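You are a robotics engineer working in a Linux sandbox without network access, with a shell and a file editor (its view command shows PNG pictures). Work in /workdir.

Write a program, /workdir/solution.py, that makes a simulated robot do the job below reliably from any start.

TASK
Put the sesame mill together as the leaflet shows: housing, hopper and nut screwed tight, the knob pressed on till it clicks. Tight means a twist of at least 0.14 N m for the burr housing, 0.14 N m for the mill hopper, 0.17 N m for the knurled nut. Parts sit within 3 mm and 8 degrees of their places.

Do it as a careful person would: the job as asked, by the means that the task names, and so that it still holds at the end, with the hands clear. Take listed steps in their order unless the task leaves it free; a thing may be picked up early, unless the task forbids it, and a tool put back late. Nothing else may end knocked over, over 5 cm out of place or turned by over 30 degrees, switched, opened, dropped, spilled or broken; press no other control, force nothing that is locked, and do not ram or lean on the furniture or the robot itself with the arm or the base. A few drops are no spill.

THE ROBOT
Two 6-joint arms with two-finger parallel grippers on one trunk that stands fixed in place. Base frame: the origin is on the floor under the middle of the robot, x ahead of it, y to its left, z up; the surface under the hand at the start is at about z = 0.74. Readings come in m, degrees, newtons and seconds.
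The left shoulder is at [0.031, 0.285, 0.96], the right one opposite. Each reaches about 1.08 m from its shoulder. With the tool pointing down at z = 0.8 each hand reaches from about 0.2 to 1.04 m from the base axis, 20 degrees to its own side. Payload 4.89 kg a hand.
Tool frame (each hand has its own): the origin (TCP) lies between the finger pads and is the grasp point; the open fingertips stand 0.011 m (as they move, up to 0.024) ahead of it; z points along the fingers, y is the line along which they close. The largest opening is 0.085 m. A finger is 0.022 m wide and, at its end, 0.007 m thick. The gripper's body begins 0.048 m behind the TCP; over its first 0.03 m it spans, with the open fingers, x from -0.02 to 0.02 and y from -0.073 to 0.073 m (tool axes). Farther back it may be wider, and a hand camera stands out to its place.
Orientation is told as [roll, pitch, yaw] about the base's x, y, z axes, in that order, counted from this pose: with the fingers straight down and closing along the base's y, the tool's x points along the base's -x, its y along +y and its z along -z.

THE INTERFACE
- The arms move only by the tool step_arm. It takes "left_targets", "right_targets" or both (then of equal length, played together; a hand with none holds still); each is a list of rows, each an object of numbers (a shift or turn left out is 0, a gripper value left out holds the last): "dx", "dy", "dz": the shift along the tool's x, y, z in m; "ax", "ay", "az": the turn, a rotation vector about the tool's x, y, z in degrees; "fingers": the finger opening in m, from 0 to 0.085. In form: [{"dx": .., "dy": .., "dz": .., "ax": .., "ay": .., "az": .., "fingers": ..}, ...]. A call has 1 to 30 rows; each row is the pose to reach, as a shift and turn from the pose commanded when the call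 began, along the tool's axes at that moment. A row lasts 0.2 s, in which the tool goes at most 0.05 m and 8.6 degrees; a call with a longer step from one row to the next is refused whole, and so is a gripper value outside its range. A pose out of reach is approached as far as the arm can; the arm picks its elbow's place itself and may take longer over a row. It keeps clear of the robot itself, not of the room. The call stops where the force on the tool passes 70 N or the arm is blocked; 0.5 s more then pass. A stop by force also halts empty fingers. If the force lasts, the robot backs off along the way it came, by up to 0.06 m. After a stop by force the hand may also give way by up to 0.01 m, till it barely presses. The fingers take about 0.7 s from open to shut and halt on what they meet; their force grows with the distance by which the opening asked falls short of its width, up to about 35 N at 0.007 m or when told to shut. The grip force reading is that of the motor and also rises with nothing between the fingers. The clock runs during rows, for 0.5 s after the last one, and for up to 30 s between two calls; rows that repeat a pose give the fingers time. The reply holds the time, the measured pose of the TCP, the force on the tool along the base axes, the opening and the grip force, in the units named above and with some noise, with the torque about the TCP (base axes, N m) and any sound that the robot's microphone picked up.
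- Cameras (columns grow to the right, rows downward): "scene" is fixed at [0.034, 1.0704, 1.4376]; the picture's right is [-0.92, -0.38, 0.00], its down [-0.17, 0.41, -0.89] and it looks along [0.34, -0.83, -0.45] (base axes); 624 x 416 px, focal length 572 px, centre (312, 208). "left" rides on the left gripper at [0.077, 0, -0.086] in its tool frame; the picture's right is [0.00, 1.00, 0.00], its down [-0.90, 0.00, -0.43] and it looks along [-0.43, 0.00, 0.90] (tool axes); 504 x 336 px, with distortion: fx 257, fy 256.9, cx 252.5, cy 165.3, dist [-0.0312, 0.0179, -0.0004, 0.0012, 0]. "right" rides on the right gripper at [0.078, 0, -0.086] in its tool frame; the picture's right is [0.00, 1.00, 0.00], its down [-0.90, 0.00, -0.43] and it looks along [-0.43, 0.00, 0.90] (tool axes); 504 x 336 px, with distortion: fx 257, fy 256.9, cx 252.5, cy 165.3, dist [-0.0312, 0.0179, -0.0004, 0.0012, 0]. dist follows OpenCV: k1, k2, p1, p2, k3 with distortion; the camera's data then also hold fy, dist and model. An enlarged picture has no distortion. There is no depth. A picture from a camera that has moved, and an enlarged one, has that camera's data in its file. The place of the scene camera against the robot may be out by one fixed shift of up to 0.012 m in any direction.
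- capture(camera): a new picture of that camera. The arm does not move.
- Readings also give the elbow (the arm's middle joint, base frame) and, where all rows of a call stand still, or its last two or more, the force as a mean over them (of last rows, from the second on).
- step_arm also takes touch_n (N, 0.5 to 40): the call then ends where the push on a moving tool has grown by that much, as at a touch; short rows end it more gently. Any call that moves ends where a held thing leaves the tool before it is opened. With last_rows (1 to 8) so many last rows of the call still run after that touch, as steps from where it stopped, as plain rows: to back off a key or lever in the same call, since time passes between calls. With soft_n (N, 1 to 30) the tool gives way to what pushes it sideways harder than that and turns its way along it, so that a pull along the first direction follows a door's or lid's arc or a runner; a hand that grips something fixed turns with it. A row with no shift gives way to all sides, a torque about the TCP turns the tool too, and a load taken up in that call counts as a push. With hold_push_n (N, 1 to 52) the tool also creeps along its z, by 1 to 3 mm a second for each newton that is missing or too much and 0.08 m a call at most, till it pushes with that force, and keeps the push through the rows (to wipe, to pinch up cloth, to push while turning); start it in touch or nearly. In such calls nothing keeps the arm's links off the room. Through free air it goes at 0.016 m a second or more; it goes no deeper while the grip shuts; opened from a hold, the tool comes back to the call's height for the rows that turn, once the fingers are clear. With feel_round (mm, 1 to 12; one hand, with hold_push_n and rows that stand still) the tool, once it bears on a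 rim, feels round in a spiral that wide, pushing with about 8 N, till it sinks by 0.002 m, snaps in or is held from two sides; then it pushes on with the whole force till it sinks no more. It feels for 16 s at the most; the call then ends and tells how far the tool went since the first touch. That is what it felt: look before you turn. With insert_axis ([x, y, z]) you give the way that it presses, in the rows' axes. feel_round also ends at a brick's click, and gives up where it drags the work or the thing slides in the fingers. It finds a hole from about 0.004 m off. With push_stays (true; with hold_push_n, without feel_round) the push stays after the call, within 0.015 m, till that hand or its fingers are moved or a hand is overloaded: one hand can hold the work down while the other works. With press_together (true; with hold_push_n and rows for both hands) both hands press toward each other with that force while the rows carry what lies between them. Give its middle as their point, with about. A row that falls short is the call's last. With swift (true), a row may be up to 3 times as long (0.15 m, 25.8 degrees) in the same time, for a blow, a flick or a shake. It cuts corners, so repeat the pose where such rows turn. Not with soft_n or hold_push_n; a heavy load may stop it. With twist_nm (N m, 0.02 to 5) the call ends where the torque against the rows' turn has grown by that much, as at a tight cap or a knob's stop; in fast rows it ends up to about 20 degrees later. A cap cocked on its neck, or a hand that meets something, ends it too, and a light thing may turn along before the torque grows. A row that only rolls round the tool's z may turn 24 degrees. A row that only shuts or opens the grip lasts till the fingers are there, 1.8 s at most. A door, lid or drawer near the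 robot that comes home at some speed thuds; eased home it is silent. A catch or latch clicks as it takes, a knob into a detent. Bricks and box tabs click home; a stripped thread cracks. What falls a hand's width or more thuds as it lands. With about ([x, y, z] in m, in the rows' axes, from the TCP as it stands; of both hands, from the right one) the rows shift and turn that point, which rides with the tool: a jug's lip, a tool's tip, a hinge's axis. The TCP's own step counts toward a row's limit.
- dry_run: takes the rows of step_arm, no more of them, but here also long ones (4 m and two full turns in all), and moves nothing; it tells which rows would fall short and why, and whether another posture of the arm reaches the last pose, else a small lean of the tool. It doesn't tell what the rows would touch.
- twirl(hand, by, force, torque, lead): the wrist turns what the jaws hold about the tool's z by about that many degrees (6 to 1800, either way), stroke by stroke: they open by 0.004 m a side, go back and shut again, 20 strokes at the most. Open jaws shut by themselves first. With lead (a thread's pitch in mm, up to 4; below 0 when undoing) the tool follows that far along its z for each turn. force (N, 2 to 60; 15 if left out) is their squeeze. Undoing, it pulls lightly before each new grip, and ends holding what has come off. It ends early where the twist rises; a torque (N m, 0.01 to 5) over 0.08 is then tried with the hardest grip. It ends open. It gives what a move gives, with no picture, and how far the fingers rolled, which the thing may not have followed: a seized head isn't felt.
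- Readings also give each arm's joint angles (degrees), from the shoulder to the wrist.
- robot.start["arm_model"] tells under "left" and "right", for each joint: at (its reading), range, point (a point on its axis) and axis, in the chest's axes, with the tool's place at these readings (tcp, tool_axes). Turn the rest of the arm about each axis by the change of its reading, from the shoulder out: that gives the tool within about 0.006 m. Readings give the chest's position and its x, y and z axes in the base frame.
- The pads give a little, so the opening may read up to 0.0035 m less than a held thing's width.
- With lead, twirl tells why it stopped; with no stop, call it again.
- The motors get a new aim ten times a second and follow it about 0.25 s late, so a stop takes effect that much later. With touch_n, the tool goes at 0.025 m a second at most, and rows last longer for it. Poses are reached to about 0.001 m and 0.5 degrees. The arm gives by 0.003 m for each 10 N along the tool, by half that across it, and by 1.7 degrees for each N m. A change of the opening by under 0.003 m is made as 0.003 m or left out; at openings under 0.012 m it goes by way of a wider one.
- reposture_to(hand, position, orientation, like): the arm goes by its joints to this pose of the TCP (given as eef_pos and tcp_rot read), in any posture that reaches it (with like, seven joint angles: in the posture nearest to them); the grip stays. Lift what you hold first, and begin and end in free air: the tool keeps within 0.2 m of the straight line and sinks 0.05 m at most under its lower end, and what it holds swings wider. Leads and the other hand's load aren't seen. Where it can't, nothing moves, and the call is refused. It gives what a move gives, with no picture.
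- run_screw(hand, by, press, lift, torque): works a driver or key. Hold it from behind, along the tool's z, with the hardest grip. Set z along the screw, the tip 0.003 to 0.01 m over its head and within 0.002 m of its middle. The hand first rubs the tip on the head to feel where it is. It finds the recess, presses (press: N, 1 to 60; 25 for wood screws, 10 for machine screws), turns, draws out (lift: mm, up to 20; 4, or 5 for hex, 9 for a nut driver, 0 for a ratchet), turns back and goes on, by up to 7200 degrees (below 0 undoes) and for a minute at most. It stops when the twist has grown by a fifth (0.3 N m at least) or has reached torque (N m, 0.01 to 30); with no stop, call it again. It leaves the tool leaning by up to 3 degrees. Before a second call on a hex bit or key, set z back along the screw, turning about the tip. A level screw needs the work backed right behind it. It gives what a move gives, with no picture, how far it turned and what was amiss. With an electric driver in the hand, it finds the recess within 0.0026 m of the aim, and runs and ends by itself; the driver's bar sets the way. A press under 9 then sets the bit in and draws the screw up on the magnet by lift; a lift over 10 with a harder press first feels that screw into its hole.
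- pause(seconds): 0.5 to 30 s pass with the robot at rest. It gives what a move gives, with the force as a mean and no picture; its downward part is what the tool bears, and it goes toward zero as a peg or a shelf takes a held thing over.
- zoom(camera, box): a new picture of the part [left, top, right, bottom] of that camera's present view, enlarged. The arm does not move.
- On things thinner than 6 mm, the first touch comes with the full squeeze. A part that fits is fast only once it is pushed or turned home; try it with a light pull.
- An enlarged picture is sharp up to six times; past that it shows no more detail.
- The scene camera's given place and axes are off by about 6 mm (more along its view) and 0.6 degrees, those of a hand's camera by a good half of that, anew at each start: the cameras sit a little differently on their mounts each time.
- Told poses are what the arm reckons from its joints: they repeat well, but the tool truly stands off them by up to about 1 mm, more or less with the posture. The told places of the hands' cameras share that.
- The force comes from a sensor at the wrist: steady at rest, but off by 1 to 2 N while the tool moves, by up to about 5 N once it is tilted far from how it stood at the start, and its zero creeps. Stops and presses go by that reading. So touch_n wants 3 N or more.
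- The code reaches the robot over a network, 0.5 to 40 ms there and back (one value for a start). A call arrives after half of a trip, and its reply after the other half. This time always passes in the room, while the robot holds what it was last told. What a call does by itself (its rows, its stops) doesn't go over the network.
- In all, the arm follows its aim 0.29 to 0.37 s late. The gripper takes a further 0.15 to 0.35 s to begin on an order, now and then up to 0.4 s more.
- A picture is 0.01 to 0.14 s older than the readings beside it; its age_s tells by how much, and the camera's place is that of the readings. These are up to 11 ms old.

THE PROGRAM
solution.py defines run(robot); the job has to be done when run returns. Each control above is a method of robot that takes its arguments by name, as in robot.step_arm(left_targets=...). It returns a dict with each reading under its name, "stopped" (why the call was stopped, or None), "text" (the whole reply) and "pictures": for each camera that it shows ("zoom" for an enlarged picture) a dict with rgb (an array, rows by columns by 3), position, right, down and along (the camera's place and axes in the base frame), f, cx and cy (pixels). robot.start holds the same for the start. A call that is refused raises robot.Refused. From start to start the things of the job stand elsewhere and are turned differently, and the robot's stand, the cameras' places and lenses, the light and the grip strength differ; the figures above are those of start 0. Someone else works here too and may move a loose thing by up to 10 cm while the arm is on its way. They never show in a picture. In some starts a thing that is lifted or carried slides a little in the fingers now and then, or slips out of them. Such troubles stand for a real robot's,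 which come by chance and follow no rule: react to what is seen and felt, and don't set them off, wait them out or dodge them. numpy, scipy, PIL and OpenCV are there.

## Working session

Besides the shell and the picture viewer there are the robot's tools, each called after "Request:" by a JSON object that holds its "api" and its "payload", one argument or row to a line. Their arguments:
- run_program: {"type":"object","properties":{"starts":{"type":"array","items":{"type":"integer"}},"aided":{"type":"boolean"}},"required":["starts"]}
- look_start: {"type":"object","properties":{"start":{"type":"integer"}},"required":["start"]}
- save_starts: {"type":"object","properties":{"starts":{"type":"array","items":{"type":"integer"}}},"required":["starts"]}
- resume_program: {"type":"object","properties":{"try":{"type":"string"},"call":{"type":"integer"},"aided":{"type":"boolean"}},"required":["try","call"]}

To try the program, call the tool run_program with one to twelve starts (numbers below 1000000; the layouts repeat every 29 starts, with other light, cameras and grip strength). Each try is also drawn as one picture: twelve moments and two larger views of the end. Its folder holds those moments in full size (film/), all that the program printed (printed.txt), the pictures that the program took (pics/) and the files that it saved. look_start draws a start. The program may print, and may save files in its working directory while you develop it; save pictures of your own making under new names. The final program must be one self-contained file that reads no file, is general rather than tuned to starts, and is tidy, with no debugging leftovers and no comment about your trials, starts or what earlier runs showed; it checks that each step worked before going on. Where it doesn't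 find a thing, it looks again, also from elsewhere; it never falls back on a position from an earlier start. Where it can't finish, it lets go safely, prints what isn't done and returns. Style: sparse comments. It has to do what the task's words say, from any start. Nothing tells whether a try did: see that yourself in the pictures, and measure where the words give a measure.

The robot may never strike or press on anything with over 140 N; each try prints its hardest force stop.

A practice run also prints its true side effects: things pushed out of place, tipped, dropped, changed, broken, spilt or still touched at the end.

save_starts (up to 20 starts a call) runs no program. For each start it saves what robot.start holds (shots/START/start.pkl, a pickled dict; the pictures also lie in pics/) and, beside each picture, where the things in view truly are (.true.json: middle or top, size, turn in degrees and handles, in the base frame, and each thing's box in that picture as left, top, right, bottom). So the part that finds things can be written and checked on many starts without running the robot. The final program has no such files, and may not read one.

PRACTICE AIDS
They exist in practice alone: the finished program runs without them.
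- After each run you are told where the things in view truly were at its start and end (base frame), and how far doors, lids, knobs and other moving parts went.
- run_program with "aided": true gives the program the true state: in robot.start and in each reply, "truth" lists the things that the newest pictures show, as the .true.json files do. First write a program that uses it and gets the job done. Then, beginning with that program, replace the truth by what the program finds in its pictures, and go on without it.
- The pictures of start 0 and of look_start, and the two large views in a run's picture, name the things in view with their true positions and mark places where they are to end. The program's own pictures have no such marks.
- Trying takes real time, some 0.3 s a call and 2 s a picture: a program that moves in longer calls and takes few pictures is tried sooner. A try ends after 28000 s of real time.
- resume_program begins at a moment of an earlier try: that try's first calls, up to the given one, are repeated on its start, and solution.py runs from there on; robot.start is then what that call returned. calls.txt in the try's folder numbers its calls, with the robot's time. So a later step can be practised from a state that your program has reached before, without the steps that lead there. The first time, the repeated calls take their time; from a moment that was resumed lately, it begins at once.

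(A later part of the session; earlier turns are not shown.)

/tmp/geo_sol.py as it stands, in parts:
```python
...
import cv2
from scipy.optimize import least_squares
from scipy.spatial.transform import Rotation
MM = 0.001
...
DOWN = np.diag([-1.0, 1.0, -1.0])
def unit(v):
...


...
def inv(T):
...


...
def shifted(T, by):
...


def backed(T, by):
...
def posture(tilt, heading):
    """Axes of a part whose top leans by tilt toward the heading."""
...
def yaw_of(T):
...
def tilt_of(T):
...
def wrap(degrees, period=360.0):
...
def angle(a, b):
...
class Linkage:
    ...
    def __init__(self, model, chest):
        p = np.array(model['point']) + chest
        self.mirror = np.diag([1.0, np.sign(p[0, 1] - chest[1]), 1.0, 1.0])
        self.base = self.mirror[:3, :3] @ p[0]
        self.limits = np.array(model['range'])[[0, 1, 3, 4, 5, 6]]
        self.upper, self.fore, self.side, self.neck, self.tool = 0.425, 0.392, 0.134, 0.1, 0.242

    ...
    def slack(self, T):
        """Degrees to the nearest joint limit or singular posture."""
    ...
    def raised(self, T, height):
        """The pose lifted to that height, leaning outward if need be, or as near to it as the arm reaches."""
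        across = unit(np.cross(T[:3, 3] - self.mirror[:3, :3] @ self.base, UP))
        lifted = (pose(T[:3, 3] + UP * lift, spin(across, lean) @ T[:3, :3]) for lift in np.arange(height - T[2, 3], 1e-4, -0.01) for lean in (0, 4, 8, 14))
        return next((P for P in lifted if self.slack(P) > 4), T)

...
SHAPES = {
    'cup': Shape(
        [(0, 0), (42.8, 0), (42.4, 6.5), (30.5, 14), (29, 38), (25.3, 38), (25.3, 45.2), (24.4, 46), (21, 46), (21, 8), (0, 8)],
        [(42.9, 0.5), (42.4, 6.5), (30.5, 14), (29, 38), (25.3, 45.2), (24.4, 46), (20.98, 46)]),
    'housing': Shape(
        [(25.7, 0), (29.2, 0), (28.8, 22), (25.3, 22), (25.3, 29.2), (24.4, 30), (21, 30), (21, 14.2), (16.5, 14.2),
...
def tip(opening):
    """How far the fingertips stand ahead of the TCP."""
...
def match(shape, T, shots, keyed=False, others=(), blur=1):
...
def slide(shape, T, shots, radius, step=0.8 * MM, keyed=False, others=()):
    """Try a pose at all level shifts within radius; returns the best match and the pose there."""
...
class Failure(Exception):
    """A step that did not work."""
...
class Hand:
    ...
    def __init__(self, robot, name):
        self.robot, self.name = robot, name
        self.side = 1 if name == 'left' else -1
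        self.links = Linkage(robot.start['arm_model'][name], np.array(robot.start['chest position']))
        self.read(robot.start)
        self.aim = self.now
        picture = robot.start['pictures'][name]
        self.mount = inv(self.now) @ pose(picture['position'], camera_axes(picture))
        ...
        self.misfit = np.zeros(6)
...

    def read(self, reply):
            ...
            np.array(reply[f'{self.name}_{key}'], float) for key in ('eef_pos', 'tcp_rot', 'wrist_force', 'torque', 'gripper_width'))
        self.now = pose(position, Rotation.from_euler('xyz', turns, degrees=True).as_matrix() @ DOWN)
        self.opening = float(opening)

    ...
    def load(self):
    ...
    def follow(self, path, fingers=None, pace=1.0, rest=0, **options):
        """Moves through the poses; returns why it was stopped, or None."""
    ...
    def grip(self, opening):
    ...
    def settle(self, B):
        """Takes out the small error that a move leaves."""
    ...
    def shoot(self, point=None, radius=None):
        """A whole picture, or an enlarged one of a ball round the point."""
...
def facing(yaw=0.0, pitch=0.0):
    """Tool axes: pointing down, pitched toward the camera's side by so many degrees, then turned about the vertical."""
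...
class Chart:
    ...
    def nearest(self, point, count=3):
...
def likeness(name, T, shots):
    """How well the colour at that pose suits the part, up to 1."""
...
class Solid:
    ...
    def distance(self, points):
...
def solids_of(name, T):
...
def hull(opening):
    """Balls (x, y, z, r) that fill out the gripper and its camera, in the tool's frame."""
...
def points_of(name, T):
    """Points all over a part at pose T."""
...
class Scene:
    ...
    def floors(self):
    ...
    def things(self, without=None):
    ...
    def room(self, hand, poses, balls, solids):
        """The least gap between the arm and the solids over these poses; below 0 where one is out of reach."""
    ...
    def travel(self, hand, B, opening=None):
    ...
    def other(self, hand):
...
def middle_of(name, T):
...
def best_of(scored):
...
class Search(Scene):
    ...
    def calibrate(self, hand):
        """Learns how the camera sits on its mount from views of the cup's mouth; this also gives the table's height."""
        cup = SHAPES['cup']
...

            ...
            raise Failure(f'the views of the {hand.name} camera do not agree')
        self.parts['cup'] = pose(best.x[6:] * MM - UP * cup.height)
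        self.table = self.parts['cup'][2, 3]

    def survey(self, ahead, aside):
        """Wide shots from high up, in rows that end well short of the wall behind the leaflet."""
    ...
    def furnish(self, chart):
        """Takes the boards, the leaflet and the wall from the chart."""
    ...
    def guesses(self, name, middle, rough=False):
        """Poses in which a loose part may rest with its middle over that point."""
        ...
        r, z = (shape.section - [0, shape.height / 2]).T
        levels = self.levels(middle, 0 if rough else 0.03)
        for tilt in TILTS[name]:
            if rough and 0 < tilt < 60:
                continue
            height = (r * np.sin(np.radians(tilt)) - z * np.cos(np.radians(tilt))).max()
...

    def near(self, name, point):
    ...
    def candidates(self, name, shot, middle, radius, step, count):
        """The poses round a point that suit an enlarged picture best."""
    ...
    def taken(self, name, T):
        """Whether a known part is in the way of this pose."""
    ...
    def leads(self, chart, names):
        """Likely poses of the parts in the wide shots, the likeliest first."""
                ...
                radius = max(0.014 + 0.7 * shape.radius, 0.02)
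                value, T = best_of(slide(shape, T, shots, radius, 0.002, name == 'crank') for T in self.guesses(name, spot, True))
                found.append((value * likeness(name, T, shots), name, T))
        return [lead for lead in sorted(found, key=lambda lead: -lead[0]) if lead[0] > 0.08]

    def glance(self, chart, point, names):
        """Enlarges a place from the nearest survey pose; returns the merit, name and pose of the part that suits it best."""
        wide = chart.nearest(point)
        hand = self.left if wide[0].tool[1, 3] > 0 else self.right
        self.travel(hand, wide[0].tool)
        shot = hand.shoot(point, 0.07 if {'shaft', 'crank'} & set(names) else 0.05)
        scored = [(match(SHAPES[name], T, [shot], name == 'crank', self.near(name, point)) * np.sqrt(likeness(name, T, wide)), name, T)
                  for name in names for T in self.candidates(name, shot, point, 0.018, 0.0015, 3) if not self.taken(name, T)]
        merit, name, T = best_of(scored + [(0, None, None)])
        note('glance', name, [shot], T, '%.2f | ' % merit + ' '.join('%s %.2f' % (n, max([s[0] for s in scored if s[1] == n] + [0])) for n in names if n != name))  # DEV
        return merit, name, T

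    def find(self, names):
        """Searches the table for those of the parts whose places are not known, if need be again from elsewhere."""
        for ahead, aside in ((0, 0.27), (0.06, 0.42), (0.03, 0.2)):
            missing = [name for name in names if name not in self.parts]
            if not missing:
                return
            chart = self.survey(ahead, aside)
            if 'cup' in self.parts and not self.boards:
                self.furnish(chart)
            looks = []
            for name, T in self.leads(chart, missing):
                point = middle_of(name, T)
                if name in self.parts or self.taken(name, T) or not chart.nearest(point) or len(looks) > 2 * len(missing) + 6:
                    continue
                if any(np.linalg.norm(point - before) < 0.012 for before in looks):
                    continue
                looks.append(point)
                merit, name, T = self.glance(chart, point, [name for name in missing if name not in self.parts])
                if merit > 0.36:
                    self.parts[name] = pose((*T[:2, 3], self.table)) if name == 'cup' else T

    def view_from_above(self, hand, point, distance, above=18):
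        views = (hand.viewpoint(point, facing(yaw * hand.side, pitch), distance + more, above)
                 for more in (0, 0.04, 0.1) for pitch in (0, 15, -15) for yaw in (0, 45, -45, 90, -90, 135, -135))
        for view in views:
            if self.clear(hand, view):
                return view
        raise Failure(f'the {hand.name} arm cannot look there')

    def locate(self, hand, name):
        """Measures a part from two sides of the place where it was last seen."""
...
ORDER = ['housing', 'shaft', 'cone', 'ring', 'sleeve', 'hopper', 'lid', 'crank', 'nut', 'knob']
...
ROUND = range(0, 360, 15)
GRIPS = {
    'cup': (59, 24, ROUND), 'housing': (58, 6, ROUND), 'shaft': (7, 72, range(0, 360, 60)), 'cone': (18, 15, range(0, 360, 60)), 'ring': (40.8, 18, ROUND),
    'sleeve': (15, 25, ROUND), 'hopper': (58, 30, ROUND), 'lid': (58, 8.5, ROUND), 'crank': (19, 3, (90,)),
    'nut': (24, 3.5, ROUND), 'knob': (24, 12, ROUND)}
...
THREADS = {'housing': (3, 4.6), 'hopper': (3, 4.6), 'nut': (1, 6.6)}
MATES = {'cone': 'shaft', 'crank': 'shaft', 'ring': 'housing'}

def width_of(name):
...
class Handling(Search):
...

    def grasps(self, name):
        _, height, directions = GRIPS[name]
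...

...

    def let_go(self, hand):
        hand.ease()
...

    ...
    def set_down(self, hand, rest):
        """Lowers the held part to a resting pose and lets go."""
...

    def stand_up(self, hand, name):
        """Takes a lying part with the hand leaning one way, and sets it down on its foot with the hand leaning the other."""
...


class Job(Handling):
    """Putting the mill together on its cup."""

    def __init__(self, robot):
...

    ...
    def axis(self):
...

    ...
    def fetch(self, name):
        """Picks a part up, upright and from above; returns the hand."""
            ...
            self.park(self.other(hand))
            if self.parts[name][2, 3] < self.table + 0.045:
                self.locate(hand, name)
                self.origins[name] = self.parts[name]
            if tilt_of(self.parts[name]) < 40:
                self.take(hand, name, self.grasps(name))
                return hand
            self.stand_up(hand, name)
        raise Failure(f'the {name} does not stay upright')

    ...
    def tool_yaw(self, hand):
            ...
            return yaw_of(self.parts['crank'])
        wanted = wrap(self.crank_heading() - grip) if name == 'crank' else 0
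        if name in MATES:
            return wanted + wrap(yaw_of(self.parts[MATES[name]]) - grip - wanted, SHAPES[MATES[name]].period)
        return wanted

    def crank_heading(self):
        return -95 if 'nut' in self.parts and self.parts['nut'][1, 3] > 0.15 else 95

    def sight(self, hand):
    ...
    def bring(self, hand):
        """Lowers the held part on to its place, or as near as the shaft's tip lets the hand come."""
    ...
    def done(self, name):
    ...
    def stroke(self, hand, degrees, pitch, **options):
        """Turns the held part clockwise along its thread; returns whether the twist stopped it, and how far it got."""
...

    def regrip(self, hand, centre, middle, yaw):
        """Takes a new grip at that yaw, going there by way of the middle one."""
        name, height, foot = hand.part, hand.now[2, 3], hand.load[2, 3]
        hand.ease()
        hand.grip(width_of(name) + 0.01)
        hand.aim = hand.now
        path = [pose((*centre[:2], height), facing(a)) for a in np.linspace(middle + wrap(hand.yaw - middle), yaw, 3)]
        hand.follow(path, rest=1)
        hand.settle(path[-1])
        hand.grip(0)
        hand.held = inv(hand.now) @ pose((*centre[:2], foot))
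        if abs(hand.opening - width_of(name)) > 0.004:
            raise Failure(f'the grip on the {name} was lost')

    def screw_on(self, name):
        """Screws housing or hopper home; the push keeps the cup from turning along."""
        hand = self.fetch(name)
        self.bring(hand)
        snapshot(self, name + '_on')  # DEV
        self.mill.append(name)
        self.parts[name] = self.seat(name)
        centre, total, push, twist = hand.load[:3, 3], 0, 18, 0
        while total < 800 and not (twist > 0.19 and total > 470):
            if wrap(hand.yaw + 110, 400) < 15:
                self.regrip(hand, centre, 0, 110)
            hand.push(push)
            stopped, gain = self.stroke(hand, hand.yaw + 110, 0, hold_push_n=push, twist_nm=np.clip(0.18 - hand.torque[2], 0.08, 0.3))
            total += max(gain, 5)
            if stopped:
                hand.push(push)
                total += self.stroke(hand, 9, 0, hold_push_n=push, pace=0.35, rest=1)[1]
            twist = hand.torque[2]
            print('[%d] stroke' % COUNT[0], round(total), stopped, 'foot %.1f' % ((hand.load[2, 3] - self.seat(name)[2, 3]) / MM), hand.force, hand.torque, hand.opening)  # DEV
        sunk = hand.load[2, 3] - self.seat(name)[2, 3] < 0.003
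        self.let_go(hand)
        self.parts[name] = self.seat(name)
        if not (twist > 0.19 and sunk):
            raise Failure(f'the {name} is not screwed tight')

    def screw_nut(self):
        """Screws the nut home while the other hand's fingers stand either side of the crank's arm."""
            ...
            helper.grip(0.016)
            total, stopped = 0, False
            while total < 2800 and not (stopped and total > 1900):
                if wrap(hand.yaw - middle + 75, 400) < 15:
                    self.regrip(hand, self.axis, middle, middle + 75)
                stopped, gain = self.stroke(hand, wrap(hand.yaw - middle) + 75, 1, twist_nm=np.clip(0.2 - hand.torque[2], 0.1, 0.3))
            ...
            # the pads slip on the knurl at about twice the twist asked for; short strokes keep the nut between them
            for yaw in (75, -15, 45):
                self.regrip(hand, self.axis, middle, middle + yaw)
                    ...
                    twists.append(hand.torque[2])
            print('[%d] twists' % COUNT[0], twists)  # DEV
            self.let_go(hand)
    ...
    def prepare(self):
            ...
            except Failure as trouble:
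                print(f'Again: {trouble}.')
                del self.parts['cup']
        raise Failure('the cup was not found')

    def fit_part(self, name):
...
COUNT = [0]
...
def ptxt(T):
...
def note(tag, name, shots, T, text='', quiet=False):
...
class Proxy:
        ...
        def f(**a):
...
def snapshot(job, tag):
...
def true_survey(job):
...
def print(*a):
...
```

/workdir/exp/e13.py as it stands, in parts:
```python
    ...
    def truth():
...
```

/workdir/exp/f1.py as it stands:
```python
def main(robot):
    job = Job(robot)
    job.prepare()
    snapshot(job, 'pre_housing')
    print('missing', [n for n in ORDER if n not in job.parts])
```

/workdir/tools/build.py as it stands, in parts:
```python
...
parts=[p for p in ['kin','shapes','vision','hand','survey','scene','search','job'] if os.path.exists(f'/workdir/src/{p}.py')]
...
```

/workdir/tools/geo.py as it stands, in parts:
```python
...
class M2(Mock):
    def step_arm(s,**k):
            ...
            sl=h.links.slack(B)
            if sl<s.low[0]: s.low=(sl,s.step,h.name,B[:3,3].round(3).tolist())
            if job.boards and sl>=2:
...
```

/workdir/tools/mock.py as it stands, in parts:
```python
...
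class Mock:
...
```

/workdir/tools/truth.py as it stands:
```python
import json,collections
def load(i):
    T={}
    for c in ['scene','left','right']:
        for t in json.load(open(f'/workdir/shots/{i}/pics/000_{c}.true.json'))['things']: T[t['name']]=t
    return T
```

```bash
cd /workdir && python - <<'EOF'
import re
def sub(path, old, new):
    s=open(path).read()
    assert s.count(old)==1, (path, s.count(old), old[:60])
    open(path,'w').write(s.replace(old,new))
def between(path, a, b, new):
    s=open(path).read(); i=s.index(a); j=s.index(b,i) if b else len(s)
    open(path,'w').write(s[:i]+new+s[j:])
open('tools/ed.py','w').write('''def sub(path, old, new):
    path='/workdir/src/'+path+'.py'
    s=open(path).read()
    assert s.count(old)==1, (path, s.count(old), old[:60])
    open(path,'w').write(s.replace(old,new))
def span(path, a, b, new):
    path='/workdir/src/'+path+'.py'
    s=open(path).read(); assert s.count(a)==1,(path,s.count(a),a); i=s.index(a); j=s.index(b,i) if b else len(s)
    open(path,'w').write(s[:i]+new+s[j:])
''')
EOF
cat > /tmp/e.py <<'EOF'
exec(open('/workdir/tools/ed.py').read())
sub('kin','from scipy.optimize import least_squares','from scipy.optimize import least_squares, linear_sum_assignment')
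# per-hand height offset
sub('hand',"        self.read(robot.start)\n","        self.sag = 0.0\n        self.read(robot.start)\n")
sub('hand',"self.now = pose(position, Rotation","self.now = pose(position - UP * self.sag, Rotation")
sub('search','''        self.parts['cup'] = pose(best.x[6:] * MM - UP * cup.height)
        self.table = self.parts['cup'][2, 3]
''','''        foot = best.x[6:] * MM - UP * cup.height
        if self.other(hand).misfit.any():
            hand.sag = foot[2] - self.table
            hand.now, hand.aim = (shifted(T, -UP * hand.sag) for T in (hand.now, hand.aim))
        else:
            self.table = foot[2]
        self.parts['cup'] = pose((*foot[:2], self.table))
''')
sub('search','"""Learns how the camera sits on its mount from views of the cup\'s mouth; this also gives the table\'s height."""',
 '"""Learns how the camera sits on its mount from views of the cup\'s mouth. The first hand gives the table\'s height, the second adopts it."""')
sub('search',"""        levels = self.levels(middle, 0 if rough else 0.03)
""","""        levels = self.levels(middle, 0 if rough else 0.03)
        if name == 'shaft':
            levels = [level for level in levels if level > self.table]
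""")
sub('search',"value, T = best_of(slide(shape, T, shots, radius, 0.002, name == 'crank') for T in self.guesses(name, spot, True))\n                found.append((value * likeness(name, T, shots), name, T))",
"""tried = [slide(shape, T, shots, radius, 0.002, name == 'crank') for T in self.guesses(name, spot, True)]
                found += [(value * likeness(name, T, shots), name, T) for value, T in sorted(tried, key=lambda t: -t[0])[:1]]""")
span('search','    def glance(','    def view_from_above','''    def glance(self, chart, point, names):
        """Enlarges a place from the nearest survey pose; returns the merit and pose of each of the parts if it were there."""
        wide = chart.nearest(point)
        hand = self.left if wide[0].tool[1, 3] > 0 else self.right
        self.travel(hand, wide[0].tool)
        shot = hand.shoot(point, 0.07 if {'shaft', 'crank'} & set(names) else 0.05)
        found = []
        for name in names:
            poses = [T for T in self.candidates(name, shot, point, 0.018, 0.0015, 3) if not self.taken(name, T)]
            merits = [match(SHAPES[name], T, [shot], name == 'crank', self.near(name, point)) * np.sqrt(likeness(name, T, wide)) for T in poses]
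            found.append(best_of([(0, None), *zip(merits, poses)]))
        k = max(range(len(names)), key=lambda k: found[k][0])  # DEV
        note('glance', names[k], [shot], found[k][1], ' '.join('%s %.2f' % (n, f[0]) for n, f in sorted(zip(names, found), key=lambda e: -e[1][0])[:3]))  # DEV
        return found

    def assign(self, names, glances):
        """Gives each part the place that suits it, at most one part to a place; returns their merits."""
        merits = np.array([[merit for merit, _ in found] for found in glances])
        given = {}
        for name in names:
            self.parts.pop(name, None)
        for row, column in zip(*linear_sum_assignment(merits * (merits > 0.4), maximize=True)):
            merit, T = glances[row][column]
            if merit > 0.4:
                given[names[column]] = merit
                self.parts[names[column]] = pose((*T[:2, 3], self.table)) if names[column] == 'cup' else T
        return given

    def find(self, names):
        """Searches the table for those of the parts whose places are not known, if need be again from elsewhere."""
        for ahead, aside in ((0, 0.27), (0.06, 0.42), (0.03, 0.2)):
            missing = [name for name in names if name not in self.parts]
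            if not missing:
                return
            chart = self.survey(ahead, aside)
            if 'cup' in self.parts and not self.boards:
                self.furnish(chart)
            points, glances, unsure = [], [], missing
            for value, name, T in self.leads(chart, missing):
                if not unsure or len(points) > len(missing) + 8:
                    break
                point = middle_of(name, T)
                fresh = all(np.linalg.norm(point - before) > 0.012 for before in points) and not self.taken(name, T)
                if fresh and (name in unsure or value > 0.45) and chart.nearest(point):
                    points.append(point)
                    glances.append(self.glance(chart, point, missing))
                    merits = self.assign(missing, glances)
                    unsure = [name for name in missing if merits.get(name, 0) < 0.5]

''')
# job
sub('job',"'housing': (58, 6, ROUND)","'housing': (58, 11, ROUND)")
span('job','    def grasps(','    def let_go','''    def grasps(self, name, slant=0):
        _, height, directions = GRIPS[name]
        fingertips = self.parts[name] @ pose((0, 0, height * MM + 0.011 * abs(np.sin(np.radians(slant)))))
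        return [backed(fingertips @ pose(axes=facing(direction - 90, slant)), tip(width_of(name))) for direction in directions]

    def choose(self, hand, name, grasps):
        """The best of the grasps: its merit, its pose and the opening to come in with."""
        return best_of((self.merit(hand, G, width_of(name) + spare, name) * (0.9 + spare * 6) - angle(G[:3, 0], DOWN[:, 0]) / 180, G, width_of(name) + spare)
                       for G in grasps for spare in (0.018, 0.01))

    def depth(self, name, held, opening):
        """How far the hand backs off till its fingertips are clear of the part."""
        return tip(opening) - points_of(name, held)[:, 2].min() + 0.009

    def take(self, hand, name, G, opening):
        self.blocked.append(G)
        above = backed(G, self.depth(name, inv(G) @ self.parts[name], opening))
        self.travel(hand, above, opening)
        hand.settle(above)
        hand.follow([G], touch_n=4, rest=1)
        if np.linalg.norm(hand.now[:3, 3] - G[:3, 3]) < 0.002:
            hand.settle(G)
            hand.grip(0)
        print('[%d] gripped' % COUNT[0], name, hand.opening, 'merit %.1f' % (self.merit(hand, G, opening, name) + 12), ptxt(hand.now @ pose(axes=DOWN)))  # DEV
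        if abs(hand.opening - width_of(name)) > 0.003:
            hand.grip(max(opening, hand.opening + 0.008))
            hand.follow([above], pace=0.5)
            raise Failure(f'the {name} was not gripped')
        self.blocked.pop()
        hand.part, hand.held = name, inv(hand.now) @ self.parts.pop(name)
        hand.follow([shifted(hand.aim, UP * 0.025)], pace=0.5, rest=1)

''')
span('job','    def stand_up(','\n\nclass Job','''    def free_spots(self, hand, name):
        """Level places near a part with room to take it from above, the nearest first."""
        radius, middle = SHAPES[name].radius, middle_of(name, self.parts[name])
        stands = [solid for other in ('shaft', 'cone', 'crank') if other in self.origins for solid in solids_of(other, self.origins[other])]
        spots = []
        for far in (0, 0.03, 0.06, 0.09, 0.13):
            for spot in (middle + spin(UP, heading) @ [far, 0, 0] for heading in range(0, 360 if far else 1, 30)):
                levels = self.levels(spot, radius + 0.01)
                spot = np.r_[spot[:2], levels[0]]
                gap = min(solid.distance(spot[None] + UP * 0.01)[0] for solid in self.things(name) + stands) - radius
                if len(levels) == 1 and hand.links.slack(pose(spot + UP * 0.03, DOWN)) > 6 and spot[0] >= min(middle[0], 0.3):
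                    spots.append((far + 4 * max(0.03 - gap, 0), spot))
        return [spot for _, spot in sorted(spots, key=lambda entry: entry[0])]

    def stand_up(self, hand, name):
        """Takes a part that lies, or stands awkwardly, with the hand leaning, and sets it on its foot in a free place."""
        T, width = self.parts[name], width_of(name)
        if tilt_of(T) > 40:
            T = self.parts[name] = pose(T[:3, 3], posture(tilt_of(T), np.degrees(np.arctan2(T[1, 2], T[0, 2]))))
            kinds = [[T @ backed(pose((depth * MM, 0, 0.011 * np.sin(np.radians(slant)) + SHAPES[name].height / 2 - 0.009),
                                      facing(0, slant) @ spin(UP, flip)), tip(width)) for depth in range(5, -5, -1)]
                     for slant, flip in ((58, 180), (54, 180), (50, 180), (25, 0), (30, 0), (35, 0))]
        else:
            kinds = [self.grasps(name, slant) for slant in (0, 15, -15, 30, -30)]
        plans, spots = [], self.free_spots(hand, name)[:4]
        for ease, G, opening in (self.choose(hand, name, grasps) for grasps in kinds):
            for k, spot in enumerate(spots):
                for rest in (pose(spot, spin(UP, yaw)) for yaw in range(0, 360, 30)):
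                    P = rest @ inv(T) @ G
                    plans.append((min(ease, self.merit(hand, P, width + 0.012, name)) - angle(G[:3, 0], P[:3, 0]) / 200 - k / 2, G, opening, rest))
        merit, G, opening, rest = best_of(plans + [(-6, None, None, None)])
        if G is None:
            raise Failure(f'the {name} cannot be reached')
        print('stand up', merit, ptxt(G @ pose(axes=DOWN)), ptxt(rest @ inv(T) @ G @ pose(axes=DOWN)))  # DEV
        self.origins[name] = rest
        self.take(hand, name, G, opening)
        self.set_down(hand, rest)
''')
sub('job','''            if self.parts[name][2, 3] < self.table + 0.045:
                self.locate(hand, name)
                self.origins[name] = self.parts[name]
            if tilt_of(self.parts[name]) < 40:
                self.take(hand, name, self.grasps(name))
                return hand
''','''            loose = self.parts[name][2, 3] < self.table + 0.045
            if loose:
                self.locate(hand, name)
                self.origins[name] = self.parts[name]
            merit, G, opening = self.choose(hand, name, self.grasps(name))
            if tilt_of(self.parts[name]) < 40 and (merit > 0 or not loose):
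                self.take(hand, name, G, opening)
                return hand
''')
sub('job',"""        wanted = wrap(self.crank_heading() - grip) if name == 'crank' else 0
        if name in MATES:
            return wanted + wrap(yaw_of(self.parts[MATES[name]]) - grip - wanted, SHAPES[MATES[name]].period)
""","""        wanted = wrap(self.crank_heading() - grip) if name == 'crank' else 110 if name in THREADS else 0
        if name in MATES:
            mate, period = MATES[name]
            return wanted + wrap(yaw_of(self.parts[mate]) - grip - wanted, period)
""")
sub('job',"MATES = {'cone': 'shaft', 'crank': 'shaft', 'ring': 'housing'}","# the part that a keyed part has to be turned to, and the angle between the ways it fits\nMATES = {'cone': ('shaft', 60), 'crank': ('shaft', 60), 'ring': ('housing', 180)}")
span('job','    def regrip(','    def screw_nut','''    def regrip(self, hand, centre, middle, yaw):
        """Takes a new grip at that yaw, going there by way of the middle one."""
        name = hand.part
        foot = np.r_[centre[:2], max(hand.load[2, 3], self.seat(name)[2, 3])]
        hand.ease()
        hand.grip(width_of(name) + 0.01)
        hand.aim = hand.now
        place = foot + UP * (GRIPS[name][1] * MM + tip(width_of(name)))
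        path = [pose(place, facing(a)) for a in np.linspace(middle + wrap(hand.yaw - middle), yaw, 3)]
        hand.follow(path, rest=1)
        hand.settle(path[-1])
        hand.grip(0)
        hand.held = inv(hand.now) @ pose(foot)
        if abs(hand.opening - width_of(name)) > 0.004:
            raise Failure(f'the grip on the {name} was lost')

    def screw_on(self, name):
        """Screws housing or hopper home; the push keeps the cup from turning along."""
        hand = self.fetch(name)
        self.bring(hand)
        snapshot(self, name + '_on')  # DEV
        self.mill.append(name)
        seat = self.parts[name] = self.seat(name)
        centre, total, tight = hand.load[:3, 3], 0, False
        while total < 900 and not tight:
            if wrap(hand.yaw + 110, 400) < 15 or hand.load[2, 3] < seat[2, 3] - 0.005:
                self.regrip(hand, centre, 0, 110)
            push = 10 if total < 400 else 15 if total < 600 else 19
            hand.push(push)
            stopped, gain = self.stroke(hand, hand.yaw + 110, 0, hold_push_n=push, twist_nm=np.clip(0.18 - hand.torque[2], 0.08, 0.3))
            total += max(gain, 10)
            if stopped:
                hand.push(push)
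                total += self.stroke(hand, 9, 0, hold_push_n=push, pace=0.35, rest=1)[1]
            # fingers that have slid far down would hold the part below as well
            tight = hand.torque[2] > 0.19 and total > 490 and -0.008 < hand.load[2, 3] - seat[2, 3] < 0.003
            print('[%d] stroke' % COUNT[0], round(total), stopped, 'foot %.1f' % ((hand.load[2, 3] - self.seat(name)[2, 3]) / MM), hand.force, hand.torque, hand.opening)  # DEV
        self.let_go(hand)
        self.parts[name] = seat
        if not tight:
            raise Failure(f'the {name} is not screwed tight')

''')
sub('job',"print('[%d] twists' % COUNT[0], twists)","print('[%d] twists' % COUNT[0], np.array(twists))")
sub('job',"""                print(f'Again: {trouble}.')


def run""","""                if attempt == 2:
                    self.parts.pop(name, None)
                print(f'Again: {trouble}.')


def run""")
EOF
python /tmp/e.py && python tools/build.py --exp exp/f1.py --out /tmp/geo_sol.py && SOL=/tmp/geo_sol.py python tools/geo.py 8 12 19 21 9
```

```text
8 ok rows 2027 calls 268 slack -90.0 ('knob', 'right', [0.807, 0.093, 0.924]) leaflet 44 ('ring',) [] [] 12s
12 ok rows 1933 calls 277 slack 2.0 ('lid', 'right', [0.28, -0.446, 0.832]) leaflet 38 ('sleeve',) [] [] 16s
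19 FAIL knob the knob cannot be reached rows 1755 calls 249 slack 4.0 ('knob', 'right', [0.27, -0.27, 1.06]) leaflet 81 ('shaft',) [] ['Again: the knob cannot be reached.', 'Again: the knob cannot be reached.'] 19s
21 ok rows 1919 calls 279 slack 3.0 ('sleeve', 'left', [0.326, 0.341, 0.798]) leaflet 35 ('knob',) [] [] 12s
9 ok rows 1813 calls 256 slack 19.0 ('sleeve', 'left', [0.446, 0.473, 0.798]) leaflet 31 ('knob',) ['knob-2.6'] [] 9s
```

```bash
cd /workdir && cat > /tmp/e.py <<'EOF'
exec(open('/workdir/tools/ed.py').read())
span('job','    def stand_up(','\n\nclass Job','''    def side_grasps(self, name, slant, flip):
        """Grasps on a lying part, with the hand at that angle to its axis; the deepest first."""
        along = 0.011 * np.sin(np.radians(slant)) + SHAPES[name].height / 2 - 0.009
        axes = facing(0, slant) @ spin(UP, flip)
        return [self.parts[name] @ backed(pose((depth * MM, 0, along), axes), tip(width_of(name))) for depth in range(5, -5, -1)]

    def plan(self, hand, name, kinds, rests):
        """The best pair of grasp and resting pose: its merit, the grasp, the opening and the pose."""
        plans = [(-np.inf, None, None, None)]
        for ease, G, opening in (self.choose(hand, name, grasps) for grasps in kinds):
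            for k, rest in enumerate(rests):
                P = rest @ inv(self.parts[name]) @ G
                merit = min(ease, self.merit(hand, P, width_of(name) + 0.012, name))
                plans.append((merit - angle(G[:3, 0], P[:3, 0]) / 200 - 1.5 * k / len(rests), G, opening, rest))
        return best_of(plans)

    def stand_up(self, hand, name):
        """Sets a part that lies, or stands awkwardly, on its foot in a free place; failing that, lays it where this can be done."""
        T, spots = self.parts[name], self.free_spots(hand, name)[:4]
        upright = [pose(spot, spin(UP, yaw)) for spot in spots for yaw in range(0, 360, 30)]
        if tilt_of(T) < 40:
            plan = self.plan(hand, name, [self.grasps(name, slant) for slant in (0, 15, -15, 30, -30)], upright)
        else:
            T = self.parts[name] = pose(T[:3, 3], posture(tilt_of(T), np.degrees(np.arctan2(T[1, 2], T[0, 2]))))
            slants = (58, 180), (54, 180), (50, 180), (25, 0), (30, 0), (35, 0)
            plan = self.plan(hand, name, [self.side_grasps(name, *slant) for slant in slants], upright)
            if plan[0] < 0:
                lying = [P for spot in spots for P in self.guesses(name, spot, True)
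                         if tilt_of(P) > 60 and abs(P[:3, 2] @ unit(spot - hand.links.shoulder)) < 0.3]
                kinds = [self.side_grasps(name, tilt_of(T) + lean, flip) for lean in (0, 20, -20) for flip in (0, 180)]
                plan = best_of([plan, self.plan(hand, name, kinds, lying)])
        merit, G, opening, rest = plan
        if merit < -6:
            raise Failure(f'the {name} cannot be reached')
        print('stand up', merit, ptxt(G @ pose(axes=DOWN)), ptxt(rest), ptxt(rest @ inv(T) @ G @ pose(axes=DOWN)))  # DEV
        self.origins[name] = rest
        self.take(hand, name, G, opening)
        self.set_down(hand, rest)
''')
sub('kin',"        self.base = self.mirror[:3, :3] @ p[0]\n","        self.shoulder, self.base = p[0], self.mirror[:3, :3] @ p[0]\n")
sub('kin',"T[:3, 3] - self.mirror[:3, :3] @ self.base, UP","T[:3, 3] - self.shoulder, UP")
EOF
python /tmp/e.py; python - <<'EOF'
import pickle,numpy as np
st=pickle.load(open('/workdir/shots/0/start.pkl','rb')); print(st['arm_model']['left']['point'][:3], st['arm_model']['right']['point'][:3])
EOF
sed -i "s/if sl<s.low\[0\]: s.low=(sl,s.step,h.name,B\[:3,3\].round(3).tolist())/if sl<s.low[0]: s.low=(sl,s.step,h.name,ptxt(B@pose(axes=DOWN)),sys._getframe(2).f_code.co_name,sys._getframe(3).f_code.co_name)/" tools/geo.py; python tools/build.py --exp exp/f1.py --out /tmp/geo_sol.py && SOL=/tmp/geo_sol.py python tools/geo.py 8 19 9
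```

```text
[[0.06, 0.42, 0.0], [0.0308, 0.2851, 0.0], [0.0308, 0.2851, 0.0]] [[0.06, -0.42, 0.0], [0.0567, -0.282, 0.0], [0.0567, -0.282, 0.0]]
8 ok rows 2016 calls 268 slack -90.0 ('knob', 'right', '(807.1 92.5 923.6 t0.0>-178 y-0.0)', 'travel', 'bring') leaflet 44 ('ring',) [] [] 11s
19 ok rows 1829 calls 266 slack 6.0 ('housing', 'left', '(336.0 278.0 777.3 t0.0>0 y6.0)', 'take', 'fetch') leaflet 81 ('shaft',) [] [] 14s
9 ok rows 2601 calls 398 slack 4.0 ('knob', 'right', '(270.0 -270.0 1060.0 t0.0>126 y-0.0)', 'travel', 'survey') leaflet 21 ('knob',) [] ['Again: the knob does not stay upright.', 'Again: the knob does not stay upright.'] 66s
```

```bash
cd /workdir && cat > /tmp/e.py <<'EOF'
exec(open('/workdir/tools/ed.py').read())
sub('job',"""        return -95 if 'nut' in self.parts and self.parts['nut'][1, 3] > 0.15 else 95
""","""        side = -1 if 'nut' in self.parts and self.parts['nut'][1, 3] > 0.15 else 1
        return side * np.interp(self.axis[0], [0.66, 0.8], [95, 135])
""")
EOF
python /tmp/e.py; sed -i "s/^    L=out.getvalue().split('\\\\n')/    L=out.getvalue().split('\\\\n')\n    if os.environ.get('V'): print('\\\\n'.join(l for l in L if re.search(os.environ['V'],l)))/" tools/geo.py;  python tools/build.py --exp exp/f1.py --out /tmp/geo_sol.py && V='stand up|gripped knob' SOL=/tmp/geo_sol.py python tools/geo.py 8 9 | cut -c1-200 | head -20; python - <<'EOF'
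exec(open('/workdir/tools/truth.py').read())
for k,t in load(9).items(): print(k,t['centre'],t.get('yaw'),t.get('tilt'))
EOF
```

```text
stand up 17.241153974978754 (657.8 -347.4 775.5 t48.0>-63 y-63.0) (651.0 -334.0 749.0 t0.0>0 y0.0) (638.4 -334.0 780.7 t35.0>180 y0.0)
[0] gripped knob 0.024 merit 18.0 (657.8 -347.4 775.5 t48.0>-63 y-63.0)
[0] gripped knob 0.024 merit 18.0 (651.0 -334.0 781.7 t0.0>171 y-0.0)
8 ok rows 2008 calls 269 slack -5.0 ('nut', 'right', '(813.0 24.8 908.4 t0.0>-27 y-157.9)', 'stroke', 'screw_nut') leaflet 44 ('ring',) [] [] 11s
stand up 17.671527000506945 (669.7 -42.5 769.5 t20.0>-73 y-73.0) (675.4 -49.9 749.8 t83.0>120 y120.0) (670.9 -42.0 769.1 t20.0>-60 y-60.0)
[0] gripped knob 0.024 merit 18.0 (669.7 -42.5 769.5 t20.0>-73 y-73.0)
stand up 17.799690670408914 (671.0 -42.2 768.1 t20.0>-60 y-60.0) (675.4 -49.9 749.8 t83.0>120 y120.0) (671.0 -42.2 771.1 t20.0>-60 y-60.0)
[0] gripped knob 0.024 merit 18.0 (671.0 -42.2 768.1 t20.0>-60 y-60.0)
stand up 17.799690670408914 (671.0 -42.2 768.1 t20.0>-60 y-60.0) (675.4 -49.9 749.8 t83.0>120 y120.0) (671.0 -42.2 771.1 t20.0>-60 y-60.0)
[0] gripped knob 0.024 merit 18.0 (671.0 -42.2 768.1 t20.0>-60 y-60.0)
stand up 17.799690670408914 (671.0 -42.2 768.1 t20.0>-60 y-60.0) (675.4 -49.9 749.8 t83.0>120 y120.0) (671.0 -42.2 771.1 t20.0>-60 y-60.0)
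[0] gripped knob 0.024 merit 18.0 (671.0 -42.2 768.1 t20.0>-60 y-60.0)
stand up 17.799690670408914 (671.0 -42.2 768.1 t20.0>-60 y-60.0) (675.4 -49.9 749.8 t83.0>120 y120.0) (671.0 -42.2 771.1 t20.0>-60 y-60.0)
[0] gripped knob 0.024 merit 18.0 (671.0 -42.2 768.1 t20.0>-60 y-60.0)
stand up 17.799690670408914 (671.0 -42.2 768.1 t20.0>-60 y-60.0) (675.4 -49.9 749.8 t83.0>120 y120.0) (671.0 -42.2 771.1 t20.0>-60 y-60.0)
[0] gripped knob 0.024 merit 18.0 (671.0 -42.2 768.1 t20.0>-60 y-60.0)
stand up 17.799690670408914 (671.0 -42.2 768.1 t20.0>-60 y-60.0) (675.4 -49.9 749.8 t83.0>120 y120.0) (671.0 -42.2 771.1 t20.0>-60 y-60.0)
[0] gripped knob 0.024 merit 18.0 (671.0 -42.2 768.1 t20.0>-60 y-60.0)
stand up 17.799690670408914 (671.0 -42.2 768.1 t20.0>-60 y-60.0) (675.4 -49.9 749.8 t83.0>120 y120.0) (671.0 -42.2 771.1 t20.0>-60 y-60.0)
[0] gripped knob 0.024 merit 18.0 (671.0 -42.2 768.1 t20.0>-60 y-60.0)
mill cup [0.586, 0.063, 0.763] -15.0 0
mill shaft [0.67, 0.307, 0.803] -88.0 0
cone burr [0.561, 0.437, 0.762] 37.0 0
ring burr [0.794, 0.507, 0.752] 175.0 0
spacer sleeve [0.446, 0.473, 0.771] -81.0 0
hopper lid [0.413, -0.236, 0.755] 24.0 17
mill crank [0.662, -0.162, 0.768] -96.0 0
burr housing [0.472, 0.234, 0.761] -72.0 12
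mill hopper [0.459, -0.117, 0.774] 138.0 0
knurled nut [0.608, -0.242, 0.757] 61.0 0
crank knob [0.668, -0.037, 0.752] 107.0 83
burr board [0.577, 0.384, 0.752] -88.0 0
crank board [0.568, -0.19, 0.749] -96.0 0
mill leaflet [0.863, 0.05, 0.873] -93.0 0
```

```bash
cd /workdir && cat > /tmp/e.py <<'EOF'
exec(open('/workdir/tools/ed.py').read())
sub('job',"""            total, stopped = 0, False
""","""            total, stopped = 0, False
            first = next(a for a in range(75, 0, -5) if hand.links.slack(pose(hand.now[:3, 3], facing(middle + a))) > 6 or a == 5)
""")
sub('job',"self.regrip(hand, self.axis, middle, middle + 75)","self.regrip(hand, self.axis, middle, middle + first)")
sub('job',"for yaw in (75, -15, 45):","for yaw in (first, -15, first - 30):")
EOF
python /tmp/e.py; python tools/build.py --exp exp/f1.py --out /tmp/geo_sol.py; cat > /tmp/a.py <<'EOF'
import os; os.environ['SOL']='/tmp/geo_sol.py'
import sys; sys.argv=['x']
exec(open('/workdir/tools/mock.py').read().split("if __name__")[0])
m=Mock(9); job=Job(m); G['TRUTH']=[load(9)]; true_survey(job)
for n in ORDER[:-1]: job.mill.append(n); job.parts[n]=job.seat(n,95)
h=job.right; name='knob'
print(np.round(job.free_spots(h,name)[:6],3))
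for sl in (58, 180), (54, 180), (50, 180), (25, 0), (30, 0), (35, 0):
    e,g,o=job.choose(h,name,job.side_grasps(name,*sl)); poses=[g,backed(g,.02),backed(g,.05)]
    print(sl,round(e,1),[round(job.room(h,poses,hull(o),[s])*1000) for s in job.floors()+job.things(name)])
EOF
python /tmp/a.py
```

```text
[[ 0.668 -0.037  0.74 ]
 [ 0.698 -0.037  0.74 ]
 [ 0.694 -0.022  0.74 ]
 [ 0.683 -0.011  0.74 ]
 [ 0.668 -0.007  0.74 ]
 [ 0.653 -0.011  0.74 ]]
(58, 180) -4.1 [3, 165, 16, 62, 326, 46, 17, 21, 27, 13, 5, 22, 18, -2, 22, 13, 27, 0, -4, 16]
(54, 180) -3.5 [2, 156, 16, 61, 327, 37, 10, 17, 23, 14, 6, 20, 19, 2, 16, 12, 22, -3, -3, 8]
(50, 180) -2.9 [7, 149, 18, 63, 328, 33, 7, 12, 22, 15, 6, 19, 16, -2, 11, 12, 20, -3, -3, 3]
(25, 0) -21.7 [3, 104, 19, 54, 332, 23, 1, -3, 9, -7, -11, -1, -7, -17, 9, -12, -12, -15, -22, 7]
(30, 0) -22.1 [-2, 122, 17, 54, 331, 24, 5, -3, 14, -3, -8, -1, -7, -20, 5, -8, -14, -11, -22, 6]
(35, 0) -19.3 [8, 153, 21, 60, 330, 38, 20, -3, 30, 9, 5, 13, -6, -20, 0, 1, 2, 5, -18, -2]
```

```bash
cd /workdir && cat > /tmp/e.py <<'EOF'
exec(open('/workdir/tools/ed.py').read())
sub('job',"""                lying = [P for spot in spots for P in self.guesses(name, spot, True)
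                         if tilt_of(P) > 60 and abs(P[:3, 2] @ unit(spot - hand.links.shoulder)) < 0.3]
""","""                later = inv(T) @ self.side_grasps(name, *slants[0])[-1]
                lying = [P for spot in spots for P in self.guesses(name, spot, True)
                         if tilt_of(P) > 60 and self.merit(hand, P @ later, width_of(name) + 0.018, name) > 12]
""")
EOF
python /tmp/e.py; python tools/build.py --exp exp/f1.py --out /tmp/geo_sol.py && V='stand up|gripped knob' SOL=/tmp/geo_sol.py python tools/geo.py 8 9 19| cut -c1-200 | head -20; python tools/build.py; python tools/mock.py 18 2>&1 | cut -c1-150 | head -40
```

```text
stand up 17.241153974978754 (657.8 -347.4 775.5 t48.0>-63 y-63.0) (651.0 -334.0 749.0 t0.0>0 y0.0) (638.4 -334.0 780.7 t35.0>180 y0.0)
[0] gripped knob 0.024 merit 18.0 (657.8 -347.4 775.5 t48.0>-63 y-63.0)
[0] gripped knob 0.024 merit 18.0 (651.0 -334.0 781.7 t0.0>170 y-0.0)
8 ok rows 1988 calls 277 slack 6.0 ('prep', 'left', '(891.5 66.0 864.6 t0.0>-68 y45.0)', 'travel', 'locate') leaflet 44 ('ring',) [] [] 12s
stand up 17.556670250896055 (667.3 -34.6 771.0 t0.0>89 y-73.0) (668.0 -51.9 749.8 t83.0>90 y90.0) (668.0 -34.5 770.6 t0.0>59 y-90.0)
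[0] gripped knob 0.024 merit 18.0 (667.3 -34.6 771.0 t0.0>0 y-73.0)
stand up 17.147988907220803 (668.0 -27.1 774.1 t25.0>90 y-90.0) (668.0 -37.0 740.0 t0.0>0 y60.0) (656.0 -57.9 767.9 t58.0>-120 y-120.0)
[0] gripped knob 0.024 merit 18.0 (668.0 -27.1 774.1 t25.0>90 y-90.0)
[0] gripped knob 0.024 merit 18.0 (668.0 -37.0 772.7 t0.0>-90 y0.0)
9 ok rows 1896 calls 267 slack 19.0 ('sleeve', 'left', '(446.0 473.0 797.6 t0.0>-90 y-6.0)', 'take', 'fetch') leaflet 54 ('knob',) [] [] 16s
stand up 17.59197245846078 (340.8 -155.8 778.5 t20.0>34 y34.0) (373.4 -146.1 758.8 t83.0>-120 y-120.0) (368.9 -154.0 778.1 t20.0>60 y60.0)
[0] gripped knob 0.024 merit 18.0 (340.8 -155.8 778.5 t20.0>34 y34.0)
stand up 13.897032505668426 (361.1 -167.5 783.1 t25.0>-120 y60.0) (366.0 -159.0 749.0 t0.0>0 y0.0) (341.9 -159.0 776.9 t58.0>180 y-180.0)
[0] gripped knob 0.024 merit 14.8 (361.1 -167.5 783.1 t25.0>-120 y60.0)
[0] gripped knob 0.024 merit 18.0 (366.0 -159.0 781.7 t0.0>-90 y0.0)
19 ok rows 1842 calls 268 slack 3.0 ('knob', 'right', '(357.4 -173.9 798.8 t25.0>-120 y60.0)', 'travel', 'take') leaflet 81 ('shaft',) [] [] 12s
[14] glance cup (622.4 -77.8 741.5 t0.1>67 y0.0) cup 0.84
calibrate left 6 [ -0.06  -0.83  -1.56  -6.68   0.27   0.26 623.   -77.   786.85] 0.186
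calibrate right 6 [ -0.    -0.91  -1.42  -6.7    0.02  -0.03 622.99 -77.   786.75] 0.177
boards [[0.258, 0.59, 0.0], [0.258, -0.593, 0.0]] leaflet (685.0 -282.5 740.8 t0.0>0 y-9.0)
[60] glance nut (571.9 -325.2 747.2 t2.5>-14 y0.1) nut 0.87 knob 0.82 sleeve 0.52
[62] glance sleeve (501.7 443.8 747.9 t0.8>-129 y-0.0) sleeve 0.84 cone 0.53 knob 0.40
[64] glance lid (499.1 -430.9 752.0 t1.0>-124 y-0.0) lid 0.89 hopper 0.45 sleeve 0.43
[66] glance ring (748.9 255.1 742.4 t0.2>-54 y0.0) ring 0.93 knob 0.67 nut 0.61
[68] glance knob (668.3 -194.5 753.3 t76.3>-55 y-63.8) knob 0.85 nut 0.55 cone 0.42
[69] glance cone (608.2 293.5 741.2 t0.5>140 y-0.0) cone 0.91 nut 0.86 knob 0.86
[70] glance crank (666.6 -278.9 766.0 t1.0>-163 y170.2) crank 0.62 nut 0.60 cone 0.53
[72] glance housing (463.2 237.2 751.5 t0.5>119 y0.0) housing 0.68 ring 0.63 hopper 0.61
[74] glance knob (647.6 151.0 752.1 t89.7>16 y24.4) knob 0.41 sleeve 0.33 crank 0.11
[92] glance hopper (619.9 122.2 744.9 t6.5>-70 y-60.0) hopper 0.09 shaft 0.00
[94] glance hopper (668.6 -255.3 753.6 t23.4>-132 y-119.9) hopper 0.09 shaft 0.00
[112] glance hopper (649.9 136.6 745.2 t7.1>69 y60.1) hopper 0.08 shaft 0.00
[112] snapshot pre_housing t=0
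[117] locate housing (463.1 241.0 752.1 t19.9>-112 y161.4) match 0.39 0.30 free (463.1 241.0 752.1 t19.9>-112 y-119.9)
Again: the housing is not where it was.
[135] glance housing (463.2 237.2 751.0 t0.3>160 y-0.0) housing 0.70
[140] locate housing (463.3 240.9 752.2 t19.9>-115 y160.7) match 0.39 0.30 free (463.3 240.9 752.2 t19.9>-115 y-120.0)
Again: the housing is not where it was.
[158] glance housing (463.2 237.2 751.0 t0.3>160 y-0.0) housing 0.70
[163] locate housing (463.3 240.9 752.2 t19.9>-115 y160.7) match 0.39 0.30 free (463.3 240.9 752.2 t19.9>-115 y-120.0)
Again: the housing is not where it was.
[181] glance housing (463.2 237.2 751.0 t0.3>160 y-0.0) housing 0.70
[186] locate housing (463.3 240.9 752.2 t19.9>-115 y160.7) match 0.39 0.30 free (463.3 240.9 752.2 t19.9>-115 y-120.0)
Again: the housing is not where it was.
[204] glance housing (463.2 237.2 751.0 t0.3>160 y-0.0) housing 0.70
[209] locate housing (463.3 240.9 752.2 t19.9>-115 y160.7) match 0.39 0.30 free (463.3 240.9 752.2 t19.9>-115 y-120.0)
Again: the housing is not where it was.
[227] glance housing (463.2 237.2 751.0 t0.3>160 y-0.0) housing 0.70
[232] locate housing (463.3 240.9 752.2 t19.9>-115 y160.7) match 0.39 0.30 free (463.3 240.9 752.2 t19.9>-115 y-120.0)
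Not finished: the housing is not where it was. Not done: housing, shaft, cone, ring, sleeve, hopper, lid, crank, nut, knob.
end t=0 calls=233
calls 121 rows 1142 pics 112
```

```bash
cd /workdir && ls -la --time-style=full-iso runs/032_start*/ | grep -E "state_|log.pkl|film.png|start" | awk '{print $7,$9,$1}' | cut -c1-8,19-70 | head -60; for r in 0 13 15 18; do awk '{c[$4]++} END{for(k in c) printf "%s %d  ",k,c[k]; print ""}' runs/032_start$r/calls.txt; done; ls -la --time-style=full-iso runs/032_start0/pics | awk '{print $7,$9}' | sed -n '4p;20p;60p;100p;140p;180p;220p'; nproc; uptime
```

```text
  runs/0:
00:00:00 film.png -rw-r--r--
01:12:04 log.pkl -rw-r--r--
00:48:58 state_hopper_on.pkl -rw-r--r--
00:42:47 state_housing_on.pkl -rw-r--r--
01:11:16 state_knob_on.pkl -rw-r--r--
00:53:58 state_nut_on.pkl -rw-r--r--
00:45:01 state_pre_cone.pkl -rw-r--r--
00:51:37 state_pre_crank.pkl -rw-r--r--
00:47:48 state_pre_hopper.pkl -rw-r--r--
00:41:59 state_pre_housing.pkl -rw-r--r--
01:09:02 state_pre_knob.pkl -rw-r--r--
00:50:42 state_pre_lid.pkl -rw-r--r--
00:52:59 state_pre_nut.pkl -rw-r--r--
00:45:52 state_pre_ring.pkl -rw-r--r--
00:44:14 state_pre_shaft.pkl -rw-r--r--
00:46:45 state_pre_sleeve.pkl -rw-r--r--
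  runs/0/:
00:00:00 film.png -rw-r--r--
00:52:34 log.pkl -rw-r--r--
00:44:19 state_housing_on.pkl -rw-r--r--
00:50:34 state_pre_cone.pkl -rw-r--r--
00:41:53 state_pre_housing.pkl -rw-r--r--
00:47:58 state_pre_shaft.pkl -rw-r--r--
  runs/0/:
00:00:00 film.png -rw-r--r--
00:52:29 log.pkl -rw-r--r--
00:42:44 state_housing_on.pkl -rw-r--r--
00:44:49 state_pre_cone.pkl -rw-r--r--
00:51:12 state_pre_hopper.pkl -rw-r--r--
00:41:53 state_pre_housing.pkl -rw-r--r--
00:45:39 state_pre_ring.pkl -rw-r--r--
00:44:05 state_pre_shaft.pkl -rw-r--r--
00:50:22 state_pre_sleeve.pkl -rw-r--r--
  runs/0/:
00:00:00 film.png -rw-r--r--
00:41:59 log.pkl -rw-r--r--
00:41:51 state_pre_housing.pkl -rw-r--r--
zoom 80  step_arm 460  capture 14  
zoom 60  step_arm 290  capture 16  
zoom 77  step_arm 268  capture 12  
zoom 23  step_arm 39  capture 14  
00:00:00.000000000 000_left.json
00:00:00.000000000 014_right.json
00:00:00.000000000 069_left.json
00:00:00.000000000 121_zoom.json
00:00:00.000000000 257_zoom.json
00:00:00.000000000 389_zoom.json
2
 01:39:34 up  8:43,  0 users,  load average: 0.76, 0.67, 0.47
```

```bash
cd /workdir && grep -B1 -h twirl runs/0{14,16,17,18,19}_start18/calls.txt | head -30; grep -h -i -E "twirl|rolled" runs/0{16,17,18}_start18/printed.txt | cut -c1-330 | head -12; sed -n 357,372p runs/032_start0/calls.txt
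```

```text
310 499.0 s step_arm
311 553.2 s twirl
312 617.0 s twirl
313 641.6 s twirl
--
310 499.0 s step_arm
311 553.2 s twirl
312 617.0 s twirl
313 641.6 s twirl
--
310 499.0 s step_arm
311 553.2 s twirl
312 617.0 s twirl
313 641.6 s twirl
--
310 499.0 s step_arm
311 553.2 s twirl
312 617.0 s twirl
313 641.6 s twirl
357 609.9 s step_arm
358 611.2 s step_arm
359 613.9 s step_arm
360 615.0 s step_arm
361 616.1 s step_arm
362 617.2 s step_arm
363 618.5 s step_arm
364 623.0 s step_arm
365 624.2 s step_arm
366 626.9 s step_arm
367 628.0 s step_arm
368 629.1 s step_arm
369 630.2 s step_arm
370 631.7 s step_arm
371 636.2 s step_arm
372 637.5 s step_arm
```

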